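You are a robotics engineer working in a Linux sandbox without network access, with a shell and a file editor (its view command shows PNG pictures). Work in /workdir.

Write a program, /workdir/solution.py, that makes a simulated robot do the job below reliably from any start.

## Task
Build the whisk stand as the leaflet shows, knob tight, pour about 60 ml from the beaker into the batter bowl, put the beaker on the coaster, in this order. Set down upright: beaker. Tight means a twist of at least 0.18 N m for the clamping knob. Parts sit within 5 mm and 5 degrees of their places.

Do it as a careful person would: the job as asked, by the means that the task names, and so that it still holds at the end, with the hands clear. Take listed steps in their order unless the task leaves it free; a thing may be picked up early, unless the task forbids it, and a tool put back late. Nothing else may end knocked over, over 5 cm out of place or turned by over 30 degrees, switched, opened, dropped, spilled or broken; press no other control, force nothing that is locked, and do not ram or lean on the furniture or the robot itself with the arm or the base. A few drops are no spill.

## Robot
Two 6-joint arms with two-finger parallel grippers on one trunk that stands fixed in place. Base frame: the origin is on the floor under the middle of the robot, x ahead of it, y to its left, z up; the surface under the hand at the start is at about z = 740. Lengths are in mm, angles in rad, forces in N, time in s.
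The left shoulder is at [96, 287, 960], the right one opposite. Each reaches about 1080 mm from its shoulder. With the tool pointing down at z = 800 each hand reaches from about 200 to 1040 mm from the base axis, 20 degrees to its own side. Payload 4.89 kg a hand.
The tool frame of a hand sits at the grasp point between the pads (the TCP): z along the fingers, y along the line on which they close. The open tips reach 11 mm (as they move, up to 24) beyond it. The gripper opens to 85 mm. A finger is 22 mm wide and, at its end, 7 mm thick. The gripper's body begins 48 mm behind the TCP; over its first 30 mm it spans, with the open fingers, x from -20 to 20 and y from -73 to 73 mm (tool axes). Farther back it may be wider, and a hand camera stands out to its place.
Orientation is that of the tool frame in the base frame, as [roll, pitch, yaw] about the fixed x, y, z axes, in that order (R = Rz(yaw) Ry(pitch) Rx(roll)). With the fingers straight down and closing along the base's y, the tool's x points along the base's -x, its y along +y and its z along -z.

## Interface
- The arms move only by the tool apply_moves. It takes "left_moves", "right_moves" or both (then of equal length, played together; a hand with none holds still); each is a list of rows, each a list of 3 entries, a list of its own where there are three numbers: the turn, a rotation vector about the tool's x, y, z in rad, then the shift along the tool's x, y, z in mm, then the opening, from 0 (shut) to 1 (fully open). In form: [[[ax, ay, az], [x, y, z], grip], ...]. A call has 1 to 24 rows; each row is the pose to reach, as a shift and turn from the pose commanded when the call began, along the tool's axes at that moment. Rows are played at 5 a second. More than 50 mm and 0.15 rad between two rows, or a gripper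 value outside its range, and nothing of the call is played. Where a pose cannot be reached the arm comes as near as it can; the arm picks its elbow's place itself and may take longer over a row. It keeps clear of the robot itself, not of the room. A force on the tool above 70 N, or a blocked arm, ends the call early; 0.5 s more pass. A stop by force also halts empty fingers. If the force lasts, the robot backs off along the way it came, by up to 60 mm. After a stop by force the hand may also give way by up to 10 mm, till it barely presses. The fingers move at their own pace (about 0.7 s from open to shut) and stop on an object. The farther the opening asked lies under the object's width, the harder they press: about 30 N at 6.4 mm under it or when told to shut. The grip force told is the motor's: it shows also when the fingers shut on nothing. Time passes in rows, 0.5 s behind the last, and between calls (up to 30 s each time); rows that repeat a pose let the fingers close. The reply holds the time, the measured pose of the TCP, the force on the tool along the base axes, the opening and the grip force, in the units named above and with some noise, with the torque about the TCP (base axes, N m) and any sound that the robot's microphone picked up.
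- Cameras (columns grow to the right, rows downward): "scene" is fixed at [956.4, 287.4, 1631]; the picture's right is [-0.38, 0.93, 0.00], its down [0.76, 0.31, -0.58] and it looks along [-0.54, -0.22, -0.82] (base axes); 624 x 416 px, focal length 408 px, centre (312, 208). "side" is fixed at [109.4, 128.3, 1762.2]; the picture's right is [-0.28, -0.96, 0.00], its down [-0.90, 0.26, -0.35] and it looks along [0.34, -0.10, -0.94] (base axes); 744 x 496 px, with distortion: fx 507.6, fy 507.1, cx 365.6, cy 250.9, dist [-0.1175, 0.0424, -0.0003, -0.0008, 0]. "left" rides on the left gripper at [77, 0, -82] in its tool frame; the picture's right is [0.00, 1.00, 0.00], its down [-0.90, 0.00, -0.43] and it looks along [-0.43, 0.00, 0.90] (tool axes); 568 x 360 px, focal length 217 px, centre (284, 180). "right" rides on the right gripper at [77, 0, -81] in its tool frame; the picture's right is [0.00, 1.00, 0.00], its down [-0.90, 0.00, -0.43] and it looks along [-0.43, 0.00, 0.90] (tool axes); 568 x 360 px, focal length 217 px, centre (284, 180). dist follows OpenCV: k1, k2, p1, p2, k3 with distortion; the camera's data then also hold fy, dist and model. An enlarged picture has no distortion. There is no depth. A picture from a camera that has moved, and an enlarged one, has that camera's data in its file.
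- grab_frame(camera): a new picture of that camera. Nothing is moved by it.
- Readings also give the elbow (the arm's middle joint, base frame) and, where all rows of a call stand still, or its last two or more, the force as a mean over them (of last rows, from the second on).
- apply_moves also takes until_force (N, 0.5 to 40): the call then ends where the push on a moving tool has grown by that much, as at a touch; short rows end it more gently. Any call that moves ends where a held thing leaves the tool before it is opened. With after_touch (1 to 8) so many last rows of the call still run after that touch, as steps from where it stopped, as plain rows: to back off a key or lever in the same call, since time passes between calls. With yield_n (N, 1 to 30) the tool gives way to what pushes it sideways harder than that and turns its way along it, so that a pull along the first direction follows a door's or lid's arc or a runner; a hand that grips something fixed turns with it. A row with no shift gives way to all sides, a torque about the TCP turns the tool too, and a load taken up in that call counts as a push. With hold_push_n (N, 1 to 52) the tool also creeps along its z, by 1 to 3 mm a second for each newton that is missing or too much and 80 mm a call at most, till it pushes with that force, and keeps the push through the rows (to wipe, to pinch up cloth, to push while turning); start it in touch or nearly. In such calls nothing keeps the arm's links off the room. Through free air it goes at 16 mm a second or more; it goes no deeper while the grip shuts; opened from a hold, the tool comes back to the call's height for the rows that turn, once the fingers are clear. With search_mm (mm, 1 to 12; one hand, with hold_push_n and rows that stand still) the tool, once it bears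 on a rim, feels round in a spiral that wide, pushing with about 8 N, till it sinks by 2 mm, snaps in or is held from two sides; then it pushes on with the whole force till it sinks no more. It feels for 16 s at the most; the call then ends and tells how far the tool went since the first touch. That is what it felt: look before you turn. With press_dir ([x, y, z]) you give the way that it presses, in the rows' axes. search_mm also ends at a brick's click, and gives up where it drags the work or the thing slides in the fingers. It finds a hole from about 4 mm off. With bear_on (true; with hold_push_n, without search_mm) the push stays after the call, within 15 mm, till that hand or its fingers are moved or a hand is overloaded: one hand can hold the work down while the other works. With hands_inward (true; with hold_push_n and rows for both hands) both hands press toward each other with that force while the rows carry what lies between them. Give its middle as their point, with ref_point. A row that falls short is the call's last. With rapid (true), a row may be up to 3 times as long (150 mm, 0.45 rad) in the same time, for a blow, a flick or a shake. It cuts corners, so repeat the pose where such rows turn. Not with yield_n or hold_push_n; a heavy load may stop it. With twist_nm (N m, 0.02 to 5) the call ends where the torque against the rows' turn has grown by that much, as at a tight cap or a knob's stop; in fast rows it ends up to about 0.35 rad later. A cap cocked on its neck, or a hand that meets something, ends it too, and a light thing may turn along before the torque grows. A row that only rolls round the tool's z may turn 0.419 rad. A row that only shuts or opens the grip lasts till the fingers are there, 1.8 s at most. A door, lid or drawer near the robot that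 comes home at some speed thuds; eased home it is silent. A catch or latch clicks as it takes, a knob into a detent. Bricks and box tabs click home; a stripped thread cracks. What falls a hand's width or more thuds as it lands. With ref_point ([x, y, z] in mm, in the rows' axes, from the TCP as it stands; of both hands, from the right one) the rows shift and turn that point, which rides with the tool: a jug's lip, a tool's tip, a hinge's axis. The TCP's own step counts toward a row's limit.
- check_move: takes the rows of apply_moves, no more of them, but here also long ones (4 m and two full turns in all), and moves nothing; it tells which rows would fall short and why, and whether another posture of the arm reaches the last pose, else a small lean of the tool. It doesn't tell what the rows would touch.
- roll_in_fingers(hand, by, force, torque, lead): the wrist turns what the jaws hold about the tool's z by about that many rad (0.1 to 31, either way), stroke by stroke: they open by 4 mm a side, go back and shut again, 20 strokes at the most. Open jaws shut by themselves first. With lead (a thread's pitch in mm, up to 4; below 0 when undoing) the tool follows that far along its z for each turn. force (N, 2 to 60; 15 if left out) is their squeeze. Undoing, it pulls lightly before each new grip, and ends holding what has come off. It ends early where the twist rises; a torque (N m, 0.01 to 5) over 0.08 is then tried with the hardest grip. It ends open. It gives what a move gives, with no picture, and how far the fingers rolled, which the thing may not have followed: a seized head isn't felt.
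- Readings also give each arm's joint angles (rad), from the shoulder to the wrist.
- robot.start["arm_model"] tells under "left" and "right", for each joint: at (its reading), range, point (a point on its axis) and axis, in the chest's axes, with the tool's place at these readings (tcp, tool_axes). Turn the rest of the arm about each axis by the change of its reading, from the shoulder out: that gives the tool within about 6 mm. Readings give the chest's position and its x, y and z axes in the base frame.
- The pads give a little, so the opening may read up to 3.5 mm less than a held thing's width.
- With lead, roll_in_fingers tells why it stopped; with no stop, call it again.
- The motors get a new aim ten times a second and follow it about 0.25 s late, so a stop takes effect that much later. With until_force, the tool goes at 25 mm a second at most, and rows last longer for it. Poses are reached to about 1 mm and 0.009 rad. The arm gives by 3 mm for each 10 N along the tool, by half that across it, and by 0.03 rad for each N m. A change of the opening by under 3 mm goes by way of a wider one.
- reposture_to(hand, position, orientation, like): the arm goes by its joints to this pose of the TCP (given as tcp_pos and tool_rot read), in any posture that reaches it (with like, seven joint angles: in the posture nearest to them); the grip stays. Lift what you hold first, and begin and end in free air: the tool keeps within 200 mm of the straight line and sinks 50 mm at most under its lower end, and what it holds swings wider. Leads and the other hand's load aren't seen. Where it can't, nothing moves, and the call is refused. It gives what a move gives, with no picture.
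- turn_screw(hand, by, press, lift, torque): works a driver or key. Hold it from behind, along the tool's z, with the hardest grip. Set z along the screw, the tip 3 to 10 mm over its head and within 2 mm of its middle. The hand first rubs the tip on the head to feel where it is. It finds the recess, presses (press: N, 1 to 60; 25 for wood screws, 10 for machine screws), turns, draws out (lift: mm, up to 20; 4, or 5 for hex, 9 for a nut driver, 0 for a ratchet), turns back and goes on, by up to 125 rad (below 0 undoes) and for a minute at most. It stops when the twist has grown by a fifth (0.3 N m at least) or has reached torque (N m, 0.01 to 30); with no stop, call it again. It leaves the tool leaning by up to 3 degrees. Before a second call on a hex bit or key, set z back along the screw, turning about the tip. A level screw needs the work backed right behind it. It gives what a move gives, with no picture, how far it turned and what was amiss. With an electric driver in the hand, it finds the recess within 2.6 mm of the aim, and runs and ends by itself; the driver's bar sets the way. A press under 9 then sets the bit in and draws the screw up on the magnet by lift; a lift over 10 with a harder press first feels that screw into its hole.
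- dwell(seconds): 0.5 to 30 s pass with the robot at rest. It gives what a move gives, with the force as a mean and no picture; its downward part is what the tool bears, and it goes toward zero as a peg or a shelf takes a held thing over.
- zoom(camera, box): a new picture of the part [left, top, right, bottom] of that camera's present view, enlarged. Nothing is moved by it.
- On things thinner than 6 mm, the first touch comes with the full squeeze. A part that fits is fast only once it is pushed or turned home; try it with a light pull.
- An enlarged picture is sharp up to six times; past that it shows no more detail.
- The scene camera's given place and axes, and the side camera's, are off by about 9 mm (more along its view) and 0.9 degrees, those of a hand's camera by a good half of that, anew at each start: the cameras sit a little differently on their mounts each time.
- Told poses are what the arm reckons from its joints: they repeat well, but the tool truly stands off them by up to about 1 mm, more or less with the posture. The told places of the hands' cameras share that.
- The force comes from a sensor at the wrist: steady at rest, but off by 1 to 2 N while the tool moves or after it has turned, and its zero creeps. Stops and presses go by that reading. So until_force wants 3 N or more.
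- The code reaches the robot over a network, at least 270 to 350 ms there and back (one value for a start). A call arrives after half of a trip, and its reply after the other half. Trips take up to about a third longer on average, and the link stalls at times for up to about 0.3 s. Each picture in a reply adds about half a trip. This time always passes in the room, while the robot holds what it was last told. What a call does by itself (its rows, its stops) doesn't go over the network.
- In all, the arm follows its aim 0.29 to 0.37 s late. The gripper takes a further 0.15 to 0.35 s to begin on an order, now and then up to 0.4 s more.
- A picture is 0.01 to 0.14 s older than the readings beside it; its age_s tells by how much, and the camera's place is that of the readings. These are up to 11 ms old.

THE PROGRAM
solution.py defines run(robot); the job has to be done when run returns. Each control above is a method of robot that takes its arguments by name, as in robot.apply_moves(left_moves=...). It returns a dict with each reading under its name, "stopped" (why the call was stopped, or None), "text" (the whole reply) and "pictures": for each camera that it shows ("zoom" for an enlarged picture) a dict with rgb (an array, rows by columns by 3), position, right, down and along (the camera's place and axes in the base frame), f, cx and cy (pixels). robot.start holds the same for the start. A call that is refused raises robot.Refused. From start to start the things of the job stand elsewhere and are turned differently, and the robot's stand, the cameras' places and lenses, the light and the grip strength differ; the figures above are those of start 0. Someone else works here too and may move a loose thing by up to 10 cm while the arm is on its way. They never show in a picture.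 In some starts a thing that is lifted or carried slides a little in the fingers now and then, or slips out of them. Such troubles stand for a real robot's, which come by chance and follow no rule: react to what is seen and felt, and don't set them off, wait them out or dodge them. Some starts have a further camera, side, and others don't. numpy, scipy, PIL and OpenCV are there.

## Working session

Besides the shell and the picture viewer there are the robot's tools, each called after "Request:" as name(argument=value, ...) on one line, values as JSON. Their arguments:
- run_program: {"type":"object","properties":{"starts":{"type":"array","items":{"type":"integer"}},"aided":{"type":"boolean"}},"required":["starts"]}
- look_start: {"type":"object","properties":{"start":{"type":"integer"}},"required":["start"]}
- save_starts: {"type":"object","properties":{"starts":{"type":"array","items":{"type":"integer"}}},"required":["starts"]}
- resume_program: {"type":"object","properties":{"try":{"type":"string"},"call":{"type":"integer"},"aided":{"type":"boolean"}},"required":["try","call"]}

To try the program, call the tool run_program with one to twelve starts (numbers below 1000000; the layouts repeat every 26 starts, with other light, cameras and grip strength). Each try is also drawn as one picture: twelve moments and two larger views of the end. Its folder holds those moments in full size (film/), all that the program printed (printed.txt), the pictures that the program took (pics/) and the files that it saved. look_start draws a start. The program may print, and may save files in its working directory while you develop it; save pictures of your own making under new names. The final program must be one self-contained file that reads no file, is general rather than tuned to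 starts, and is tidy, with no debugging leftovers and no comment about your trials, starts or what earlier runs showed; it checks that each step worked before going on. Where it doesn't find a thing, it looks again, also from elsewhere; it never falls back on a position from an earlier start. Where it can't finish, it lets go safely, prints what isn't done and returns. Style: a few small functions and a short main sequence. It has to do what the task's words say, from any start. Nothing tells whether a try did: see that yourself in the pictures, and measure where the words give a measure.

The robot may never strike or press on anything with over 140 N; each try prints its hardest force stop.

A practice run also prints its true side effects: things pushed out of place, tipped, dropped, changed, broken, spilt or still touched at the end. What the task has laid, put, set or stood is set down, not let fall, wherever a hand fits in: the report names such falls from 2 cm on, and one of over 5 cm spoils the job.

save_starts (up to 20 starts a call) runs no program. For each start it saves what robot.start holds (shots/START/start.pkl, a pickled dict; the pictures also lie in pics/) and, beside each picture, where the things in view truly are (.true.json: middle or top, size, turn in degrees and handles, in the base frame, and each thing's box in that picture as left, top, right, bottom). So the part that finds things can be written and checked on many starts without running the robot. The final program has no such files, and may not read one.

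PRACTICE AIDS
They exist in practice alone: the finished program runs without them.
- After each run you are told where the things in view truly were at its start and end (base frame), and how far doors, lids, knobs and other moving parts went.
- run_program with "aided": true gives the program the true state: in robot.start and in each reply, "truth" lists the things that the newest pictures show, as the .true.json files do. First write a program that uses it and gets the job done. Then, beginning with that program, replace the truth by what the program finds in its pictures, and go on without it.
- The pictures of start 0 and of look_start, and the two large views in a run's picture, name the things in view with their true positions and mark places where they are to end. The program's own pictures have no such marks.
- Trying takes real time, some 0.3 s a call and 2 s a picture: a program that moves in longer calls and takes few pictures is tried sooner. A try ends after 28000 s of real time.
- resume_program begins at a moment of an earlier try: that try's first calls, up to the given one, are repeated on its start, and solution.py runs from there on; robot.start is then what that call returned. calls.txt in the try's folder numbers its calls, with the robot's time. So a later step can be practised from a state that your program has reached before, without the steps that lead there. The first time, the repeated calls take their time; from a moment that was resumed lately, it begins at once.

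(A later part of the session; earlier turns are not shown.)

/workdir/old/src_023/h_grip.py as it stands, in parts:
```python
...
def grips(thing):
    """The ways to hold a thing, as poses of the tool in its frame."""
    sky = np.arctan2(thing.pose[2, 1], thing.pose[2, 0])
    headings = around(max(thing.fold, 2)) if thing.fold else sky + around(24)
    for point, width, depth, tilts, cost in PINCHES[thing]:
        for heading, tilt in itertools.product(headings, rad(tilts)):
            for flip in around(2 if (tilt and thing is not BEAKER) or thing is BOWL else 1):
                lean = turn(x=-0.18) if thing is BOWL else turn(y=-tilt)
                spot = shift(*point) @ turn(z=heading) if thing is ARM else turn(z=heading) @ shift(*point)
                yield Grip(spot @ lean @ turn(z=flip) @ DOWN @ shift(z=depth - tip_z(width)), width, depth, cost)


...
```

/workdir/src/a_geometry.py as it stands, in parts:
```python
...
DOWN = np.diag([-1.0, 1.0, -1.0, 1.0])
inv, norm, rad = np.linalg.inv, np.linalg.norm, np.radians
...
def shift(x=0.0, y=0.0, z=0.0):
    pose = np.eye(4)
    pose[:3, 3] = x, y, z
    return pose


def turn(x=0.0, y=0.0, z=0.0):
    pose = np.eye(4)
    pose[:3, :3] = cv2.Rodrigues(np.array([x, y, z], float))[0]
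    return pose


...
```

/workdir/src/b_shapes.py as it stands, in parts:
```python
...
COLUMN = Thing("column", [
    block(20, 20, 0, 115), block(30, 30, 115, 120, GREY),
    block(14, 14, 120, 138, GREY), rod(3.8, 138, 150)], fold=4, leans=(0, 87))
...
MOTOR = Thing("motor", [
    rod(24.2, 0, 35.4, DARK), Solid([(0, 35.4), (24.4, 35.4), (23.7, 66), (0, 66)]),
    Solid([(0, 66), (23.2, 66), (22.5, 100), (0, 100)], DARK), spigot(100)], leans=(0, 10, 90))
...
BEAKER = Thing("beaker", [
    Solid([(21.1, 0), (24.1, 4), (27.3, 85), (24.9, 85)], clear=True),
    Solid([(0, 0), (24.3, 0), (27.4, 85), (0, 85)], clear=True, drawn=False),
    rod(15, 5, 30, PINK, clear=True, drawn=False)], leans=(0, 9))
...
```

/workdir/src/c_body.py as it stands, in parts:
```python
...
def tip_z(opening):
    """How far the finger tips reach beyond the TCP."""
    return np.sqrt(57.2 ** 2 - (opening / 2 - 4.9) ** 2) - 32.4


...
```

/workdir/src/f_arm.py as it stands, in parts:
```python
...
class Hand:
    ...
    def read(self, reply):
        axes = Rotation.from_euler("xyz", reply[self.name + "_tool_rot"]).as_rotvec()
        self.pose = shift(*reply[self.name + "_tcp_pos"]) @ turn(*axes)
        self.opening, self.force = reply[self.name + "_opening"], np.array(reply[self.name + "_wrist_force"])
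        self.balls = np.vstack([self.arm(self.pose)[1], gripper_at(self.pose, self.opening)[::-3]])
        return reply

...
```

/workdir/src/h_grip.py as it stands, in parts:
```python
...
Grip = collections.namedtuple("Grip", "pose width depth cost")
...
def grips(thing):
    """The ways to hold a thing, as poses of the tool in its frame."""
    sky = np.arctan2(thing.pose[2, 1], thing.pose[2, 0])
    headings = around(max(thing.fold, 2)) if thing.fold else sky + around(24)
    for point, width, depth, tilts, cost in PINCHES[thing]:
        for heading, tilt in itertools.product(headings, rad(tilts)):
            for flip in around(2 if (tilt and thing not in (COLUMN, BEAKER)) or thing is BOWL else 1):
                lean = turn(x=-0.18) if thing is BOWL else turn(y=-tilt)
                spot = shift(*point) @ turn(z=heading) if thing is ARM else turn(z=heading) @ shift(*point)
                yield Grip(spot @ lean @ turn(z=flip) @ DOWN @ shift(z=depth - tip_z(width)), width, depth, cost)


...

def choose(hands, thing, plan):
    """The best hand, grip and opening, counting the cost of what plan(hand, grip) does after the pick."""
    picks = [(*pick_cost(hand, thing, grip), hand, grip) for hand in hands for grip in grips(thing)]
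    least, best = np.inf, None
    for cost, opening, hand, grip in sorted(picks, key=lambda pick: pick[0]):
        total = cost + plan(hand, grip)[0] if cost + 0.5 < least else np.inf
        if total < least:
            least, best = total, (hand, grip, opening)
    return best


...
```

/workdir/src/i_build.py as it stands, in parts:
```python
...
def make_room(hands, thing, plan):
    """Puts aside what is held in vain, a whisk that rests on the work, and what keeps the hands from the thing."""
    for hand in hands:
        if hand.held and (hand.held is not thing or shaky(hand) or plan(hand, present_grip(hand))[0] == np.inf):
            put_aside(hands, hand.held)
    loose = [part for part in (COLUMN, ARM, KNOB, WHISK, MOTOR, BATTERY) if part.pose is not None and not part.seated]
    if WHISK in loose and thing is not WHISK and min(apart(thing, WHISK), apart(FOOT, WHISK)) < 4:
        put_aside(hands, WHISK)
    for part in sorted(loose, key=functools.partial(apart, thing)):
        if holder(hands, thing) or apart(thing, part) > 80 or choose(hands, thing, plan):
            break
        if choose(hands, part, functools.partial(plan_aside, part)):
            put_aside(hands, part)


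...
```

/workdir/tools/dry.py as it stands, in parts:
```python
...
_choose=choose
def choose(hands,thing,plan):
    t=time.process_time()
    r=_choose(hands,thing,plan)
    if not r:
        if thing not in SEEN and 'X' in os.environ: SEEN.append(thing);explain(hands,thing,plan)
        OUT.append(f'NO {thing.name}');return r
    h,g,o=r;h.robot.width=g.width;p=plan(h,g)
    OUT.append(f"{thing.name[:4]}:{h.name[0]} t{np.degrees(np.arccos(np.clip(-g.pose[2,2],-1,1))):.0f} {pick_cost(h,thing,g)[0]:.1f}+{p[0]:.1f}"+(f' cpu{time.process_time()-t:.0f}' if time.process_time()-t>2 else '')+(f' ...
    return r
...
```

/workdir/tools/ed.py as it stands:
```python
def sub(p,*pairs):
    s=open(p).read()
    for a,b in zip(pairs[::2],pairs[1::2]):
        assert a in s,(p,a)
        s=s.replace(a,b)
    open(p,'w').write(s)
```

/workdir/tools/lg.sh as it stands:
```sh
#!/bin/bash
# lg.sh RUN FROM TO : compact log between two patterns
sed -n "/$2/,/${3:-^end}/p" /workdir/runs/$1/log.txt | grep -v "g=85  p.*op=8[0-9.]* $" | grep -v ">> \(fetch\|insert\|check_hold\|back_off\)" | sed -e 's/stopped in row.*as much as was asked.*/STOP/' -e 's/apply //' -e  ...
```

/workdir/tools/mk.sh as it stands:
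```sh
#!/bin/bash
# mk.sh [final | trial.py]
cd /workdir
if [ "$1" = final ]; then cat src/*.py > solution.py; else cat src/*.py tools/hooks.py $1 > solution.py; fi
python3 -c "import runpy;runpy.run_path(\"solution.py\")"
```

```bash
cd /workdir && cat > tmp/p.py <<'E'
exec(open('tools/ed.py').read())
sub('src/h_grip.py',
'''(tilt and thing not in (COLUMN, BEAKER))''','''(tilt and thing is not BEAKER)''',
'''                yield Grip(spot @ lean @ turn(z=flip) @ DOWN @ shift(z=depth - tip_z(width)), width, depth, cost)
''','''                seen_end_on = flip > 0 and thing in (COLUMN, MOTOR)
                tool = spot @ lean @ turn(z=flip) @ DOWN @ shift(z=depth - tip_z(width))
                yield Grip(tool, width, depth, cost + seen_end_on)
''')
E
python3 tmp/p.py; X=1 python3 tools/dry.py 9 | cut -c1-330
```

```text
EXPLAIN column [724.01 -51.34 750.31  66.16  67.45  66.47]
    0.0 battery[ 3. 22.  3.] right [0.0, 20.0, 60.0, 80.0, -80.0, 62.0] -0.97 4.3
    0.0 battery[ 3. 22.  3.] left [0.0, 20.0, 60.0, 80.0, -80.0, 62.0] -0.97 inf
    0.0 battery[ -3. -23.   3.] right [0.0, 20.0, 60.0, 80.0, 80.0, -62.0] -0.97 inf
    0.0 battery[ -3. -23.   3.] left [0.0, 20.0, 60.0, 80.0, 80.0, -62.0] -0.97 inf
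    -9.2 battery[-3. 22. 13.] right [0.0, 19.0, 90.0, 69.0, -69.0, 69.0] -1.0 inf
    -9.2 battery[-3. 22. 13.] left [0.0, 19.0, 90.0, 69.0, -69.0, 69.0] -1.0 inf
    -9.2 battery[  3. -22.  13.] right [0.0, 19.0, 90.0, 69.0, 69.0, -69.0] -1.0 inf
    -9.2 battery[  3. -22.  13.] left [0.0, 19.0, 90.0, 69.0, 69.0, -69.0] -1.0 inf
About 60 ml are poured.
Done.
9 87 spots 400s cpu 18 whis:r t90 6.4+0.5 | NO column | NO column | NO column | batt:r t0 1.1+0.5 | batt:r t0 1.1+0.5 | colu:r t75 4.6+4.3 | bowl:l t10 1.1+0.4 | hold:r t0 1.7+0.5 | hold:r t0 1.7+0.5 | knob:l t0 1.1+0.6 | knob:l t0 1.1+0.6 | whis:l t60 2.1+1.2 | whis:l t60 2.1+1.2 | moto:r t45 1.6+0.7 | moto:r t45 1.6+0.7 | batt
```

```bash
cd /workdir && cat > tmp/p.py <<'E'
exec(open('tools/ed.py').read())
sub('src/h_grip.py','def choose(hands, thing, plan):','def choose(hands, thing, plan, limit=np.inf):','least, best = np.inf, None','least, best = limit, None')
sub('src/i_build.py','or choose(hands, thing, plan):','or choose(hands, thing, plan, 7):')
sub('tools/dry.py','def choose(hands,thing,plan):','def choose(hands,thing,plan,*a):','_choose(hands,thing,plan)','_choose(hands,thing,plan,*a)')
E
python3 tmp/p.py; python3 tools/dry.py 9 | cut -c1-330
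cat > tmp/nopour.py <<'E'
TILTS=rad((20,20,20,20))
_lv=level
def level(v,c): _lv(v,c);return 65 if c>.1 else 25
E
cat tmp/t1.py | head -30; tools/mk.sh tmp/nopour.py
```

```text
About 60 ml are poured.
Done.
9 87 spots 400s cpu 18 whis:r t90 6.4+0.5 | NO column | NO column | NO column | batt:r t0 1.1+0.5 | batt:r t0 1.1+0.5 | colu:r t75 4.6+4.3 | bowl:l t10 1.1+0.4 | hold:r t0 1.7+0.5 | hold:r t0 1.7+0.5 | knob:l t0 1.1+0.6 | knob:l t0 1.1+0.6 | whis:l t60 2.1+1.2 | whis:l t60 2.1+1.2 | moto:r t45 1.6+0.7 | moto:r t45 1.6+0.7 | batt
exec(open('/workdir/tools/dev.py').read())
cv2.setNumThreads(1)
for s in sys.argv[1:]:
    P=pickle.load(open(sorted(glob.glob(f'runs/00[5789]_start{s}/views.pkl'))[0],'rb'))[:12]
    H={h:FakeHand(h) for h in('right','left')};V=mkviews(P,H);T=truth(s)
    for t in THINGS:t.pose=None
    t0=time.time();tour=lambda *a:V
    survey(list(H.values()));print(s,six(H['right'].mount),six(H['left'].mount),round(time.time()-t0,1))
    out=''
    for t in THINGS:
        g=T.get(NAMES[t.name])
        if t.pose is None: out+=' %s NONE'%t.name;continue
        e=norm(t.centre-g['centre']) if g and t not in(LEAFLET,HOLDER) else 0;dt=abs(np.degrees(angle(t.pose[:3,2],UP))-g['tilt']) if g and t is not LEAFLET else 0
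        out+=' %s %.2f#%d%s'%(t.name[-5:],likeness(t,t.pose,V),t.rank,'(%.0f,%.0f)!!'%(e,dt) if e>3 or dt>4 else '')
    print(out,flush=True)
    pickle.dump(({h:H[h].mount for h in H},{t.name:t.pose for t in THINGS}),open(f'tmp/found{s}.pkl','wb'))
```

Request:
run_program(starts=[2,3,6,9,13,16,17,19], aided=true)

```text
start 2: the program ran to its end; ended at 801 s after 247 calls; force stops 0; side effects: none; picture: runs/025_start2/film.png
truly, at the start (base frame, mm): whisk stand foot middle [463.0, 57.0, 774.0], turned -89.0 degrees; steel column middle [405.0, -302.0, 823.0], turned 23.0 degrees; batter bowl middle [476.0, 314.0, 786.0], turned -89.0 degrees; holder arm middle [293.0, 8.0, 758.0], turned -84.0 degrees; geared whisk middle [303.0, -171.0, 815.0], turned 25.0 degrees; clamping knob middle [318.0, -187.0, 797.0], turned -89.0 degrees; blender motor middle [430.0, -230.0, 804.0], turned -137.0 degrees; battery pack middle [584.0, -114.0, 770.0], turned 17.0 degrees; beaker middle [350.0, 307.0, 791.0], turned 81.0 degrees; coaster middle [298.0, 209.0, 752.0], turned -90.0 degrees; whisk holder middle [502.0, -125.0, 813.0], turned -89.0 degrees; yellow backdrop board middle [423.0, 58.0, 744.0], turned -89.0 degrees; column rest middle [318.0, -155.0, 766.0], turned -89.0 degrees; whisk stand leaflet middle [726.0, 183.0, 873.0], turned -94.0 degrees
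truly, at the end (base frame, mm): whisk stand foot middle [463.0, 56.0, 774.0], turned -89.0 degrees; steel column middle [465.0, -30.0, 839.0], turned 91.0 degrees; batter bowl middle [462.0, 93.0, 802.0], turned -123.0 degrees; holder arm middle [464.0, 31.0, 892.0], turned -89.0 degrees; geared whisk middle [462.0, 78.0, 857.0], turned 46.0 degrees; clamping knob middle [465.0, -29.0, 916.0], turned -177.0 degrees; blender motor middle [462.0, 80.0, 980.0], turned 126.0 degrees; battery pack middle [462.0, 81.0, 1045.0], turned 43.0 degrees; beaker middle [297.0, 209.0, 799.0], turned 91.0 degrees; coaster middle [298.0, 209.0, 752.0], turned -90.0 degrees; tea towel middle [585.0, 547.0, 761.0], its own corners [[703.0, 566.0, 741.0], [576.0, 620.0, 741.0], [518.0, 479.0, 741.0], [544.0, 436.0, 740.0]], 22% lying open
About 60 ml are poured.
Done.

start 3: the program ran to its end; ended at 957 s after 300 calls; force stops 0; side effects: none; picture: runs/025_start3/film.png
truly, at the start (base frame, mm): whisk stand foot middle [541.0, -33.0, 774.0], turned -102.0 degrees; steel column middle [612.0, -325.0, 823.0], turned 89.0 degrees; batter bowl middle [528.0, 196.0, 786.0], turned -90.0 degrees; holder arm middle [365.0, -51.0, 758.0], turned -90.0 degrees; geared whisk middle [572.0, -376.0, 819.0], turned -77.0 degrees; clamping knob middle [362.0, -304.0, 796.0], turned -90.0 degrees; blender motor middle [626.0, -400.0, 804.0], turned 81.0 degrees; battery pack middle [393.0, -420.0, 769.0], turned 103.0 degrees; beaker middle [354.0, 304.0, 791.0], turned 117.0 degrees; coaster middle [309.0, 184.0, 752.0], turned -13.0 degrees; whisk holder middle [547.0, -244.0, 813.0], turned -90.0 degrees; column rest middle [362.0, -271.0, 766.0], turned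 -90.0 degrees
truly, at the end (base frame, mm): whisk stand foot middle [541.0, -33.0, 774.0], turned -102.0 degrees; steel column middle [523.0, -117.0, 839.0], turned -102.0 degrees; batter bowl middle [550.0, 4.0, 802.0], turned -104.0 degrees; holder arm middle [535.0, -58.0, 892.0], turned -102.0 degrees; geared whisk middle [544.0, -12.0, 857.0], turned -122.0 degrees; clamping knob middle [523.0, -116.0, 916.0], turned -73.0 degrees; blender motor middle [544.0, -9.0, 979.0], turned -22.0 degrees; battery pack middle [544.0, -8.0, 1045.0], turned 15.0 degrees; beaker middle [326.0, 182.0, 799.0], turned 93.0 degrees; coaster middle [327.0, 183.0, 752.0], turned -15.0 degrees
Trouble: the holder arm slipped out.
About 60 ml are poured.
Done.

start 6: the program ran to its end; ended at 816 s after 253 calls; force stops 0; side effects: none; picture: runs/025_start6/film.png
truly, at the start (base frame, mm): whisk stand foot middle [510.0, -54.0, 774.0], turned -91.0 degrees; steel column middle [523.0, -518.0, 753.0], turned 77.0 degrees; batter bowl middle [537.0, 202.0, 786.0], turned -91.0 degrees; holder arm middle [353.0, -45.0, 758.0], turned -59.0 degrees; geared whisk middle [492.0, -231.0, 832.0], turned -106.0 degrees; clamping knob middle [365.0, -277.0, 796.0], turned 119.0 degrees; blender motor middle [383.0, -492.0, 765.0], turned -176.0 degrees; battery pack middle [272.0, -331.0, 761.0], turned -111.0 degrees; beaker middle [361.0, 227.0, 791.0], turned 76.0 degrees; coaster middle [337.0, 120.0, 752.0], turned -153.0 degrees; whisk holder middle [540.0, -238.0, 813.0], turned -91.0 degrees; column rest middle [355.0, -258.0, 766.0], turned -91.0 degrees
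truly, at the end (base frame, mm): whisk stand foot middle [510.0, -54.0, 774.0], turned -91.0 degrees; steel column middle [508.0, -141.0, 839.0], turned 89.0 degrees; batter bowl middle [512.0, -17.0, 802.0], turned -126.0 degrees; holder arm middle [509.0, -80.0, 892.0], turned -92.0 degrees; geared whisk middle [510.0, -33.0, 857.0], turned -78.0 degrees; clamping knob middle [508.0, -139.0, 916.0], turned 117.0 degrees; blender motor middle [510.0, -31.0, 979.0], turned -51.0 degrees; battery pack middle [510.0, -30.0, 1045.0], turned 136.0 degrees; beaker middle [337.0, 118.0, 799.0], turned 66.0 degrees; coaster middle [337.0, 120.0, 752.0], turned -153.0 degrees
Trouble: the knob slid in the fingers.
About 60 ml are poured.
Done.

start 9: the program ran to its end; ended at 1311 s after 427 calls; force stops 0; side effects: none; picture: runs/025_start9/film.png
truly, at the start (base frame, mm): whisk stand foot middle [565.0, 57.0, 774.0], turned -88.0 degrees; steel column middle [799.0, -53.0, 753.0], turned -92.0 degrees; batter bowl middle [578.0, 315.0, 786.0], turned -88.0 degrees; holder arm middle [416.0, 67.0, 758.0], turned -92.0 degrees; geared whisk middle [479.0, -51.0, 771.0], turned -155.0 degrees; clamping knob middle [422.0, -188.0, 797.0], turned -88.0 degrees; blender motor middle [433.0, -395.0, 765.0], turned 21.0 degrees; battery pack middle [804.0, -96.0, 761.0], turned -177.0 degrees; beaker middle [442.0, 327.0, 791.0], turned 86.0 degrees; coaster middle [420.0, 230.0, 752.0], turned -88.0 degrees; whisk stand leaflet middle [820.0, 251.0, 873.0], turned -87.0 degrees; whisk holder middle [605.0, -125.0, 813.0], turned -88.0 degrees; column rest middle [421.0, -155.0, 766.0], turned -88.0 degrees
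truly, at the end (base frame, mm): whisk stand foot middle [565.0, 57.0, 774.0], turned -88.0 degrees; steel column middle [567.0, -29.0, 839.0], turned -178.0 degrees; batter bowl middle [564.0, 94.0, 802.0], turned -149.0 degrees; holder arm middle [566.0, 31.0, 892.0], turned -89.0 degrees; geared whisk middle [566.0, 79.0, 857.0], turned -123.0 degrees; clamping knob middle [567.0, -28.0, 916.0], turned 120.0 degrees; blender motor middle [566.0, 81.0, 980.0], turned 74.0 degrees; battery pack middle [566.0, 82.0, 1045.0], turned -22.0 degrees; beaker middle [762.0, -443.0, 783.0], turned -1.0 degrees; coaster middle [420.0, 229.0, 753.0], turned -88.0 degrees
Trouble: the bowl slipped out.
Trouble: the whisk sits 5 mm off.
Trouble: the left arm finds no clear way.
Trouble: the battery is not where it was.
Trouble: the beaker slid in the fingers.
Trouble: the beaker slid in the fingers.
Trouble: the beaker is not where it was.
Trouble: the beaker slid in the fingers.
Trouble: the beaker is not where it was.
Not done: pour, put the beaker on the coaster

start 13: the program ran to its end; ended at 776 s after 268 calls; force stops 0; side effects: none; picture: runs/025_start13/film.png
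truly, at the start (base frame, mm): whisk stand foot middle [490.0, 33.0, 774.0], turned 75.0 degrees; steel column middle [485.0, -448.0, 753.0], turned -179.0 degrees; batter bowl middle [482.0, 259.0, 786.0], turned -91.0 degrees; holder arm middle [311.0, 18.0, 758.0], turned -91.0 degrees; geared whisk middle [254.0, -47.0, 776.0], turned 93.0 degrees; clamping knob middle [300.0, -235.0, 796.0], turned -91.0 degrees; blender motor middle [558.0, -344.0, 804.0], turned 124.0 degrees; battery pack middle [374.0, -341.0, 769.0], turned -152.0 degrees; beaker middle [306.0, 330.0, 791.0], turned 87.0 degrees; coaster middle [301.0, 177.0, 752.0], turned 3.0 degrees; whisk holder middle [487.0, -181.0, 813.0], turned -91.0 degrees; yellow backdrop board middle [416.0, 6.0, 744.0], turned -91.0 degrees; tea towel middle [586.0, 497.0, 762.0], its own corners [[703.0, 516.0, 741.0], [576.0, 570.0, 741.0], [518.0, 429.0, 741.0], [545.0, 386.0, 741.0]], 22% lying open; column rest middle [301.0, -202.0, 766.0], turned -91.0 degrees
truly, at the end (base frame, mm): whisk stand foot middle [490.0, 33.0, 774.0], turned 75.0 degrees; steel column middle [513.0, 117.0, 839.0], turned -15.0 degrees; batter bowl middle [480.0, -2.0, 802.0], turned -136.0 degrees; holder arm middle [497.0, 58.0, 890.0], turned 75.0 degrees; geared whisk middle [678.0, -221.0, 763.0], turned 180.0 degrees; clamping knob middle [320.0, -226.0, 798.0], turned -72.0 degrees; blender motor middle [558.0, -344.0, 804.0], turned 124.0 degrees; battery pack middle [374.0, -341.0, 769.0], turned -152.0 degrees; beaker middle [306.0, 330.0, 791.0], turned 87.0 degrees; coaster middle [301.0, 177.0, 752.0], turned 3.0 degrees; tea towel middle [586.0, 497.0, 762.0], its own corners [[703.0, 516.0, 741.0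], [576.0, 570.0, 741.0], [518.0, 429.0, 741.0], [545.0, 386.0, 741.0]], 22% lying open
Trouble: the knob slipped out.
Trouble: the knob is not where it was.
Trouble: the knob is not where it was.
Trouble: the knob is not where it was.
Trouble: the knob is not where it was.
Not done: fit the knob, fit the whisk, fit the motor, fit the battery, lay the coaster flat, pour, put the beaker on the coaster

start 16: the program ran to its end; ended at 1310 s after 416 calls; force stops 0; side effects: none; picture: runs/025_start16/film.png
truly, at the start (base frame, mm): whisk stand foot middle [561.0, 117.0, 774.0], turned -90.0 degrees; steel column middle [520.0, -281.0, 815.0], turned 76.0 degrees; batter bowl middle [581.0, 375.0, 786.0], turned -90.0 degrees; holder arm middle [408.0, 149.0, 758.0], turned 90.0 degrees; geared whisk middle [513.0, -233.0, 823.0], turned 47.0 degrees; clamping knob middle [411.0, -123.0, 797.0], turned -90.0 degrees; blender motor middle [753.0, -29.0, 765.0], turned -79.0 degrees; battery pack middle [506.0, -91.0, 770.0], turned -9.0 degrees; beaker middle [412.0, 457.0, 791.0], turned 46.0 degrees; coaster middle [389.0, 320.0, 752.0], turned 100.0 degrees; whisk holder middle [596.0, -65.0, 813.0], turned -90.0 degrees; column rest middle [411.0, -90.0, 766.0], turned -90.0 degrees; yellow backdrop board middle [521.0, 120.0, 744.0], turned -90.0 degrees; tea towel middle [685.0, 597.0, 761.0], its own corners [[803.0, 616.0, 741.0], [676.0, 670.0, 741.0], [618.0, 530.0, 741.0], [645.0, 486.0, 740.0]], 22% lying open
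truly, at the end (base frame, mm): whisk stand foot middle [561.0, 118.0, 774.0], turned -90.0 degrees; steel column middle [561.0, 31.0, 839.0], turned 0.0 degrees; batter bowl middle [560.0, 153.0, 802.0], turned -90.0 degrees; holder arm middle [561.0, 92.0, 892.0], turned -90.0 degrees; geared whisk middle [562.0, 140.0, 858.0], turned -160.0 degrees; clamping knob middle [561.0, 33.0, 916.0], turned -179.0 degrees; blender motor middle [562.0, 142.0, 980.0], turned -38.0 degrees; battery pack middle [562.0, 143.0, 1045.0], turned 31.0 degrees; beaker middle [389.0, 321.0, 799.0], turned -48.0 degrees; coaster middle [389.0, 320.0, 753.0], turned 100.0 degrees
Trouble: the holder arm sits 6 mm off.
Trouble: the battery slipped out.
Trouble: the beaker slid in the fingers.
Trouble: the beaker is not where it was.
About 60 ml are poured.
Trouble: the beaker slid in the fingers.
Done.

start 17: the program ran to its end; ended at 976 s after 310 calls; force stops 0; side effects: none; picture: runs/025_start17/film.png
truly, at the start (base frame, mm): whisk stand foot middle [625.0, -38.0, 774.0], turned -89.0 degrees; steel column middle [376.0, -185.0, 815.0], turned -11.0 degrees; batter bowl middle [605.0, 205.0, 786.0], turned -167.0 degrees; holder arm middle [461.0, -33.0, 758.0], turned 86.0 degrees; geared whisk middle [587.0, -173.0, 780.0], turned 18.0 degrees; clamping knob middle [466.0, -255.0, 797.0], turned 177.0 degrees; blender motor middle [704.0, -360.0, 804.0], turned -75.0 degrees; battery pack middle [771.0, -156.0, 766.0], turned 88.0 degrees; beaker middle [441.0, 273.0, 791.0], turned 10.0 degrees; coaster middle [418.0, 138.0, 752.0], turned -136.0 degrees; whisk holder middle [664.0, -220.0, 813.0], turned -89.0 degrees; column rest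 middle [479.0, -248.0, 766.0], turned -89.0 degrees; yellow backdrop board middle [585.0, -36.0, 744.0], turned -89.0 degrees
truly, at the end (base frame, mm): whisk stand foot middle [625.0, -38.0, 774.0], turned -89.0 degrees; steel column middle [627.0, -125.0, 839.0], turned 1.0 degrees; batter bowl middle [624.0, -1.0, 802.0], turned -169.0 degrees; holder arm middle [626.0, -64.0, 892.0], turned -89.0 degrees; geared whisk middle [625.0, -17.0, 858.0], turned -55.0 degrees; clamping knob middle [627.0, -123.0, 916.0], turned 1.0 degrees; blender motor middle [625.0, -15.0, 980.0], turned -162.0 degrees; battery pack middle [624.0, -14.0, 1045.0], turned 122.0 degrees; beaker middle [441.0, 136.0, 799.0], turned 12.0 degrees; coaster middle [443.0, 138.0, 753.0], turned -137.0 degrees
Trouble: the battery is not where it was.
About 60 ml are poured.
Done.

start 19: the program ran to its end; ended at 619 s after 220 calls; force stops 0; side effects: none; picture: runs/025_start19/film.png
truly, at the start (base frame, mm): whisk stand foot middle [518.0, -96.0, 774.0], turned -93.0 degrees; steel column middle [725.0, -244.0, 753.0], turned -85.0 degrees; batter bowl middle [549.0, 161.0, 786.0], turned -93.0 degrees; holder arm middle [367.0, -113.0, 758.0], turned -68.0 degrees; geared whisk middle [610.0, -366.0, 766.0], turned -127.0 degrees; clamping knob middle [374.0, -336.0, 796.0], turned 8.0 degrees; blender motor middle [424.0, -537.0, 764.0], turned 176.0 degrees; battery pack middle [594.0, -422.0, 769.0], turned 37.0 degrees; beaker middle [404.0, 244.0, 791.0], turned -94.0 degrees; coaster middle [367.0, 125.0, 752.0], turned -118.0 degrees; whisk holder middle [544.0, -279.0, 813.0], turned -93.0 degrees; column rest middle [358.0, -296.0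, 766.0], turned -93.0 degrees; whisk stand leaflet middle [779.0, 88.0, 873.0], turned -87.0 degrees; tea towel middle [635.0, 397.0, 762.0], its own corners [[753.0, 417.0, 741.0], [626.0, 471.0, 741.0], [568.0, 330.0, 741.0], [594.0, 286.0, 741.0]], 22% lying open; yellow backdrop board middle [478.0, -91.0, 744.0], turned -93.0 degrees
truly, at the end (base frame, mm): whisk stand foot middle [518.0, -96.0, 774.0], turned -93.0 degrees; steel column middle [514.0, -182.0, 839.0], turned 177.0 degrees; batter bowl middle [520.0, -59.0, 802.0], turned -68.0 degrees; holder arm middle [517.0, -122.0, 890.0], turned -93.0 degrees; geared whisk middle [610.0, -366.0, 766.0], turned -127.0 degrees; clamping knob middle [346.0, -386.0, 760.0], turned -49.0 degrees; blender motor middle [424.0, -537.0, 764.0], turned 176.0 degrees; battery pack middle [594.0, -422.0, 769.0], turned 37.0 degrees; beaker middle [404.0, 244.0, 791.0], turned -94.0 degrees; coaster middle [367.0, 125.0, 752.0], turned -118.0 degrees
Trouble: the knob slipped out.
Trouble: the knob cannot be taken.
Trouble: the knob cannot be taken.
Trouble: the knob cannot be taken.
Trouble: the knob cannot be taken.
Not done: fit the knob, fit the whisk, fit the motor, fit the battery, lay the coaster flat, pour, put the beaker on the coaster
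```

```bash
cd /workdir; for s in 3 9 13 16 19; do echo == $s; grep -B3 -m1 "left the tool" runs/025_start$s/log.txt | sed -e 's/ M=\[[^]]*\]//' | cut -c1-260; done; echo; tools/lg.sh 025_start13 "knob slipped" | head -24;  tools/lg.sh 025_start19 "knob slipped" | head -8;  tools/lg.sh 025_start6 "mount ..holder" "knob slid"
```

```text
== 3
   fit holder arm v[92, 94, 96] like 0.71 moved [-0.   -0.04 -0.06  0.05  0.14  0.02] at [ 366.92 -110.85  749.07] err [1.6  0.26 1.02] tilt 0.0/0 yaw -89.7/-90.0
#97 275s apply l n=4 g=60 {'until_force': 8} p=[366.6, -107.6, 776.3] F=[-0.3, 0.9, -0.2] op=60.3 
#98 277s apply l n=2 g=0  p=[366.6, -107.7, 776.4] F=[-1.1, 1.0, -0.2] op=34.1 
#99 280s apply l n=7 g=0  p=[366.4, -107.4, 805.9] F=[0.1, 0.9, -0.9] op=0.0 stopped in row 7 (left hand): the held thing left the tool; the commanded pose is now the measured one
== 9
   fit bowl v[96] like 0.69 moved [ 0.63  1.46  0.05 -0.42 -0.37 -0.28] at [579.   316.17 778.41] err [-0.02  0.76  0.15] tilt 0.6/0 yaw 79.4/-88.0
>> check_hold ['left'] cpu 0.8 bowl hold [ -0.05 -55.89  89.97 149.72  80.71  -7.33] err [-0.02  0.76  0.15] tilt 0.6/0 yaw 79.4/-88.0
>> fetch ['bowl'] cpu 2.7 
#97 278s apply l n=15 g=0  p=[624.9, 298.6, 927.4] F=[-0.9, 2.0, -1.5] op=0.0 stopped in row 7 (left hand): the held thing left the tool; the commanded pose is now the measured one
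== 13
   fit knob v[128] like 0.37 moved [-0.06 -1.35 -0.04  0.06 -0.23 -0.32] at [ 302.04 -232.67  815.  ] err [0.99 0.3  1.5 ] tilt 0.3/0 yaw 29.0/-90.0
>> check_hold ['right'] cpu 0.7 knob hold [  -0.91   -1.36   34.39 -155.25   90.07   -0.53] err [0.99 0.3  1.5 ] tilt 0.3/0 yaw 29.0/-90.0
>> fetch ['knob'] cpu 2.2 
#129 344s apply r n=24 g=0  p=[347.9, -199.0, 980.4] F=[0.2, 0.1, -0.3] op=0.0 heard: thud | stopped in row 9 (right hand): the held thing left the tool; the commanded pose is now the measured one
== 16
   fit battery v[258] like 0.47 moved [ 0.24 -0.15 -0.48 -0.29  0.19 -0.66] at [505.88 -91.18 778.42] err [-0.19 -0.36  0.92] tilt 0.6/0 yaw -4.1/-9.0
>> check_hold ['right'] cpu 0.6 battery hold [ -0.02  -0.06  35.9   50.6  172.61  -0.27] err [ 0.01 -0.43  0.7 ] tilt 0.3/0 yaw -4.7/-9.0
>> fetch ['battery'] cpu 2.5 
#259 835s apply r n=24 g=0  p=[514.0, -64.9, 955.3] F=[0.8, -1.5, 0.9] op=0.0 heard: thud | stopped in row 10 (right hand): the held thing left the tool; the commanded pose is now the measured one
== 19
#114 300s apply r n=6 g=0  p=[374.0, -335.5, 848.4] F=[0.5, -0.4, -0.5] op=0.0 
!! fetch the knob slipped out
!! mount the knob slipped out
#115 301s apply r n=9 g=0 {'until_force': 25} p=[374.1, -335.5, 848.4] F=[0.5, -0.1, 0.3] op=0.0 stopped in row 1 (right hand): the held thing left the tool; the commanded pose is now the measured one

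!! mount the knob slipped out
#130 347s r n=4 g=0 {25} p=[347.4, -200.2, 1030.3] F=[0.6, 0.5, -0.6] op=0.0 
>> find [] cpu 10.8 
 knob [ 320.36 -227.81 783.11 -11.75 8.93 29.53] 0.48 err [ 1.56 1.11 -2.79] tilt 14.6/70
>> choose ['knob'] cpu 0.1 left grip [ 0. 0. 33.9 155.88 90. 0. ] w 30 open 56
 fit knob v[158, 160] like 0.25 moved [ -0.12 0.83 2.07 -16.32 12.96 -3.48] at [ 317.42 -230.03 787.06] err [ 1.44 1.95 -0.72] tilt 35.2/70
#161 440s l n=8 g=56 p=[328.6, -213.6, 860.0] F=[-3.4, 1.4, -5.3] op=56.4 
 fit knob v[158, 160, 162] like 0.14 moved [ -0.9 -0.24 3.14 -27.51 21.06 -7.82] at [ 312.72 -233.04 796.09] err [0.53 1.71 2.41] tilt 69.8/70
!! fetch the knob is not where it was
!! mount the knob is not where it was
#163 448s l n=9 g=56 {25} p=[328.2, -213.2, 999.7] F=[-0.4, -0.2, -0.2] op=56.4 
>> find [] cpu 10.7 
 knob [ 318.97 -228.36 783.14 -12.58 13.75 25.52] 0.52 err [ 1.22 0.91 -3. ] tilt 18.5/70
>> choose ['knob'] cpu 0.1 left grip [ 0. 0. 33.9 155.88 90. 0. ] w 30 open 56
 fit knob v[193, 195] like 0.33 moved [-0.51 1.99 0.33 11.43 -8.08 -9.27] at [ 319.88 -223.68 782.87] err [ 0.71 2.9 -2.67] tilt 4.6/70
#196 548s l n=9 g=56 p=[322.4, -222.0, 862.1] F=[0.0, 0.3, -1.5] op=56.4 
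 fit knob v[193, 195, 197] like 0.12 moved [ 0.57 0.36 0.89 0.02 -2.17 -1.23] at [ 320.91 -223.3 783.74] err [ 1.28 3.25 -1.78] tilt 3.1/70
!! fetch the knob is not where it was
!! mount the knob is not where it was
#198 556s l n=8 g=56 {25} p=[322.2, -221.7, 999.7] F=[-0.1, -0.1, 0.0] op=56.4 
>> find [] cpu 12.2 
 knob [ 320.21 -225.58 783. -2.11 8.37 43.66] 0.45 err [ 1.68 1.5 -2.63] tilt 8.4/70
>> choose ['knob'] cpu 0.1 left grip [ 0. 0. 33.9 155.88 90. 0. ] w 30 open 56
 fit knob v[226, 229] like 0.27 moved [ 0.5 1.4 4.28 -15.23 6.68 -16.57] at [ 318.62 -226.65 788.2 ] err [2.18 2.9 1.65] tilt 23.7/70
!! fetch the knob slipped out
!! mount the knob slipped out
#115 301s r n=9 g=0 {25} p=[374.1, -335.5, 848.4] F=[0.5, -0.1, 0.3] op=0.0 stopped in row 1 (right hand): the held thing left the tool; the commanded pose is now the measured one
>> find [] cpu 11.0 
 knob [ 344.52 -386.22 741.37 -1.45 7.39 10.13] 0.60 err [ 0.09 0.24 -6.23] tilt 7.5/180
>> choose ['knob'] cpu 0.0 None
!! fetch the knob cannot be taken
!! mount the knob cannot be taken
>> mount ['holder arm'] cpu 8.7 
>> choose ['knob'] cpu 0.1 left grip [ 0. 0. 33.9 155.88 90. 0. ] w 30 open 56
 fit knob v[103, 105] like 0.54 moved [ 0.13 0.9 0.37 -0.55 -0.52 0.29] at [ 365.66 -276.49 785. ] err [0.61 0.52 1.5 ] tilt 0.2/0
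#106 286s l n=21 g=56 p=[365.4, -276.4, 863.8] F=[-0.4, -1.1, 0.7] op=56.4 
 fit knob v[103, 105, 107] like 0.54 moved [-0.01 0.04 -0.06 -0.08 0.05 -0.02] at [ 365.64 -276.47 784.94] err [0.6 0.55 1.44] tilt 0.2/0
#108 290s l n=4 g=56 {8} p=[366.4, -276.1, 818.9] F=[-0.2, -0.2, 0.0] op=56.4 
#109 292s l n=2 g=0 p=[366.4, -276.1, 819.0] F=[0.1, 0.0, 0.1] op=28.8 
#110 294s l n=7 g=0 p=[366.3, -276.2, 849.5] F=[0.4, -0.1, -0.5] op=28.8 
 fit knob v[111] like 0.06 moved [ 0.15 0.03 0.1 -0. -0.01 0. ] at [ 366.26 -276.83 815.35] err [1.22 1.2 5.85] tilt 0.2/2
 fit knob v[111] like 0.50 moved [-0.19 -0.53 5.24 -0.46 -0.61 0.08] at [ 365.68 -277.08 810.21] err [0.62 1.11 0.71] tilt 0.9/2
#112 299s l n=19 g=0 {4} p=[366.0, -276.1, 824.5] F=[-0.3, 0.0, 0.9] op=28.8 STOP
#113 301s l n=2 g=50 p=[366.0, -276.1, 824.5] F=[-0.4, 0.2, 0.2] op=50.4 
#114 303s l n=4 g=50 p=[366.3, -276.0, 879.3] F=[-0.2, -0.5, -0.2] op=50.4 
!! fetch the knob slid in the fingers
```

```bash
cd /workdir && tools/lg.sh 025_start9 "mount ..knob" "mount ..whisk" | grep -v "^#.* g=0 p"; echo; tools/lg.sh 025_start16 "mount ..bowl" "sits 6"
```

```text
>> mount ['knob'] cpu 5.4 
>> choose ['whisk'] cpu 0.6 right grip [ 6.3 11.17 143.4 116.54 68.05 -67.28] w 51.8 open 77.8
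 fit whisk v[205, 208] like 0.54 moved [-1.62 0.99 0.3 2.05 3.21 0.14] at [ 761.07 -478.68 759.44] err [-0.48 0.47 1.76] tilt 86.8/86
#209 708s r n=6 g=78 p=[834.8, -356.1, 824.9] F=[0.0, 0.3, 1.0] op=78.5 
 fit whisk v[205, 208, 210] like 0.54 moved [ 0. 0.21 -0.08 0.3 0.11 0.07] at [ 761.14 -478.5 759.09] err [-0.48 0.67 1.68] tilt 86.6/86
#211 712s r n=4 g=78 {8} p=[833.4, -355.8, 780.1] F=[-0.1, -0.5, 0.3] op=78.5 
 fit whisk v[214] like 0.59 moved [-0. 0.28 0.23 0.06 -0.15 -0.11] at [ 760.25 -478.49 788.69] err [-0.51 0.75 0.49] tilt 86.5/86
 fit whisk v[214] like 0.67 moved [-0.06 0.76 0.26 -0.14 -0.56 -1.19] at [ 761.54 -479.1 787.54] err [-0.19 0.64 -0.01] tilt 86.0/86
 fit whisk v[217] like 0.59 moved [ 0.14 0.39 0.54 -0.01 -0.2 0.02] at [515.78 30.07 936.61] err [-1.71 -1.17 0.61] tilt 0.4/1
 fit whisk v[217] like 0.63 moved [-0.17 0.49 0.84 -0.53 -0.66 -0.16] at [516.17 31.55 936.74] err [-1.49 -0.3 0.73] tilt 0.8/1
 fit holder arm v[218] like 0.41 moved [-2.36 -3.92 -0.05 -0.02 0. 0.37] at [565.32 -33.11 885.05] err [-1.8 -3.04 2.03] tilt 0.0/0
 fit whisk v[220] like 0.61 moved [-0.16 0.21 0.08 -0. -0.14 0.01] at [561.53 75.14 929.69] err [-1.47 -0.77 0.69] tilt 0.1/0
 fit whisk v[220] like 0.62 moved [-0.22 0.3 0.04 0.26 -0.54 -0.03] at [562.22 75.85 929.76] err [-1.22 -0.45 0.76] tilt 0.4/0
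#221 734s r n=4 g=0 {8} p=[556.1, 62.8, 1053.5] F=[0.0, -0.4, 0.2] op=51.1 
#222 740s r n=24 g=0 {8} p=[556.2, 62.7, 986.0] F=[0.5, 0.0, -1.2] op=51.1 
#223 745s r n=24 g=0 {8} p=[556.0, 64.0, 925.6] F=[1.3, 1.4, 0.9] op=51.1 STOP
>> lower ['right'] cpu 0.0 -1.4
#224 747s r n=2 g=72 p=[555.8, 62.8, 925.5] F=[-0.6, 1.1, 0.2] op=72.0 
#225 748s r n=4 g=72 p=[555.9, 62.7, 980.6] F=[-0.8, 0.8, -0.1] op=72.0 
 fit whisk v[227, 229] like 0.54 moved [ 2.79 3.6 -2.81 0. -0. -2.42] at [564.29 78.63 780.2 ] err [-1.68 -0.37 0.2 ] tilt 0.0/1
!! check_seat the whisk sits 5 mm off
!! mount the whisk sits 5 mm off
>> choose ['whisk'] cpu 1.2 left grip [ -6.4 3.72 148.82 39.16 145.51 -10.49] w 51.8 open 77.8
>> choose ['whisk'] cpu 1.4 left grip [ -6.4 3.72 148.82 39.16 145.51 -10.49] w 51.8 open 77.8
 fit whisk v[232, 234] like 0.59 moved [ 2.03 0.26 0.52 -0.9 -0.07 3.83] at [566.46 77.66 780.73] err [ 0.35 -0.1 0.72] tilt 0.9/1
#235 776s l n=6 g=78 p=[569.4, 86.5, 974.8] F=[-8.6, 1.8, -3.7] op=78.5 
 fit whisk v[232, 234, 236] like 0.54 moved [-0.1 0.01 0. 0.01 0.08 -0. ] at [566.25 77.68 780.74] err [ 0.25 -0.1 0.73] tilt 0.9/1
#237 780s l n=4 g=78 {8} p=[569.6, 86.6, 929.6] F=[-0.3, -0.2, 0.2] op=78.5 
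 fit whisk v[240] like 0.57 moved [ 0.01 0.69 0.19 -0.04 -0.09 0.02] at [566.11 77.11 809.88] err [0.1 0.47 0.87] tilt 1.0/1
 fit whisk v[240] like 0.58 moved [-0.13 0.82 0.31 -0.48 -0.24 -0.56] at [566.18 76.49 809.85] err [0.16 0.08 0.83] tilt 1.2/1
!! mount the left arm finds no clear way
#241 790s l n=4 g=0 {25} p=[569.3, 86.5, 1008.9] F=[0.7, 0.0, -0.8] op=51.1 
 fit whisk v[243] like 0.12 moved [-0.02 0.01 -0.1 0.02 -0. -0.01] at [601.87 75.75 937.74] err [ 0.63 -0.29 6.73] tilt 0.2/0
 fit whisk v[243] like 0.61 moved [ 3.41 0.17 5.47 0.7 -0.42 0.78] at [601.57 74.92 931.2 ] err [ 0.58 -0.55 0.2 ] tilt 0.4/0
 fit holder arm v[244] like 0.59 moved [ 4.03 5.04 -0.05 -0.16 0.11 -1.22] at [568.04 -28.13 885.16] err [1.23 0.99 1.98] tilt 0.2/1
 fit whisk v[246] like 0.64 moved [-0.36 0.01 -0.15 0. -0.07 -0. ] at [566.08 79.66 929.95] err [ 0.45 -0.24 0.95] tilt 0.3/1
 fit whisk v[246] like 0.65 moved [-0.37 0.02 -0.14 0.27 -0.13 0.45] at [566.07 79.49 929.95] err [ 0.45 -0.32 0.95] tilt 0.3/1
#247 801s l n=4 g=0 {8} p=[566.7, 87.0, 1064.5] F=[0.1, -0.1, -0.6] op=50.8 
#248 806s l n=24 g=0 {8} p=[566.5, 86.8, 995.3] F=[-0.3, 0.1, -0.6] op=50.8 
#249 812s l n=23 g=0 {8} p=[566.7, 87.0, 936.4] F=[0.7, -0.2, 0.5] op=50.8 STOP
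>> lower ['left'] cpu 0.0 -2.0
#250 814s l n=2 g=72 p=[566.7, 86.9, 936.4] F=[0.3, -0.1, 0.0] op=72.0 
#251 815s l n=4 g=72 p=[566.5, 86.9, 991.3] F=[0.1, -0.5, -0.5] op=72.0 
 fit whisk v[253, 255] like 0.61 moved [ 0.59 0.09 -1.95 0. 0. -1.83] at [567.17 80.21 780.87] err [1.2 1.22 0.87] tilt 0.0/1
>> check_seat ['left', 'whisk'] cpu 0.9 miss [ 0.59 0.09 -1.95]
>> mount ['whisk'] cpu 3.6 

>> mount ['bowl'] cpu 5.3 
>> choose ['holder arm'] cpu 0.4 right grip [ -3. 0. 27.51 0. 180. 0. ] w 34 open 60
>> choose ['holder arm'] cpu 0.3 right grip [ -3. 0. 27.51 0. 180. 0. ] w 34 open 60
 fit holder arm v[123, 125] like 0.62 moved [ 1.77 0.15 -0.38 0.03 0.5 0.01] at [409.73 209.1 749.18] err [ 2.3 -0.01 1.06] tilt 0.1/0
#126 369s r n=6 g=60 p=[409.5, 206.5, 820.3] F=[0.8, -3.4, 3.5] op=60.1 
 fit holder arm v[123, 125, 127] like 0.67 moved [-0.01 -0.01 -0.02 -0. -0.01 -0.01] at [409.73 209.1 749.15] err [ 2.3 -0.02 1.04] tilt 0.1/0
#128 373s r n=4 g=60 {8} p=[409.5, 206.4, 777.5] F=[-0.1, 0.1, 0.0] op=60.1 
#129 376s r n=2 g=0 p=[409.5, 206.3, 777.6] F=[0.5, 0.1, 0.0] op=33.8 
#130 378s r n=6 g=0 p=[409.5, 206.3, 807.6] F=[0.1, 0.2, -0.8] op=33.8 
 fit holder arm v[131] like 0.53 moved [ 0.12 -0.6 0.01 -0.02 0.01 -0.09] at [409.98 209.03 779.14] err [ 1.66 -0.1 0.92] tilt 0.3/0
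 fit holder arm v[131] like 0.65 moved [ 0.08 -1.44 0.09 -0.22 -0.02 0.34] at [410.78 209.09 779.06] err [ 2.05 -0.05 0.82] tilt 0.5/0
#132 386s r n=24 g=0 p=[577.6, 37.3, 979.4] F=[-2.1, 5.5, -6.7] op=33.8 
#133 389s r n=8 g=0 p=[611.2, -18.6, 974.7] F=[-2.8, 6.3, -7.9] op=33.8 
 fit holder arm v[134] like 0.45 moved [ 1.06 0.05 0.66 0. -0.02 -0.1 ] at [610.54 -20.03 945.57] err [-1.06 1.03 7.82] tilt 0.3/7
 fit holder arm v[134] like 0.65 moved [ 0.66 0.25 -0.27 -0.5 -8.1 0.18] at [610.8 -22.1 946.97] err [-0.57 -0.2 0.67] tilt 7.9/7
 fit column v[135] like 0.37 moved [-1.04 1.05 0.01 -0.06 0.17 0.89] at [560.32 29.93 763.58] err [-0.47 0.01 -0.42] tilt 0.2/0
#136 393s r n=5 g=0 p=[561.1, 30.1, 966.1] F=[-2.5, 6.3, -8.2] op=33.8 
 fit holder arm v[137] like 0.52 moved [-0.23 0.18 0.42 0.02 -0.12 -0.06] at [560.84 30.22 937.71] err [-0.16 1.33 3.58] tilt 0.2/3
 fit holder arm v[137] like 0.67 moved [-0.56 0.29 0.86 -0.24 -3.31 -0.14] at [561.01 29.32 937.36] err [-0.1 0.88 -0.13] tilt 3.3/3
#138 397s r n=3 g=0 {8} p=[561.1, 29.1, 946.1] F=[0.1, 0.7, 0.2] op=33.8 
#139 401s r n=16 g=0 {8} p=[561.9, 28.8, 912.6] F=[-0.3, -0.4, 1.3] op=33.8 STOP
>> lower ['right'] cpu 0.0 0.3
#140 402s r n=2 g=54 p=[560.8, 28.9, 912.8] F=[0.0, 0.0, -0.3] op=54.4 
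#141 404s r n=4 g=54 p=[561.0, 29.0, 967.1] F=[-0.1, -0.5, -0.7] op=54.4 
 fit holder arm v[143, 145] like 0.57 moved [-0.61 0.93 -5.02 0. 0. -2.02] at [557.93 31. 878.56] err [-1.62 0.08 -2.44] tilt 0.0/3
!! check_seat the holder arm sits 6 mm off
```

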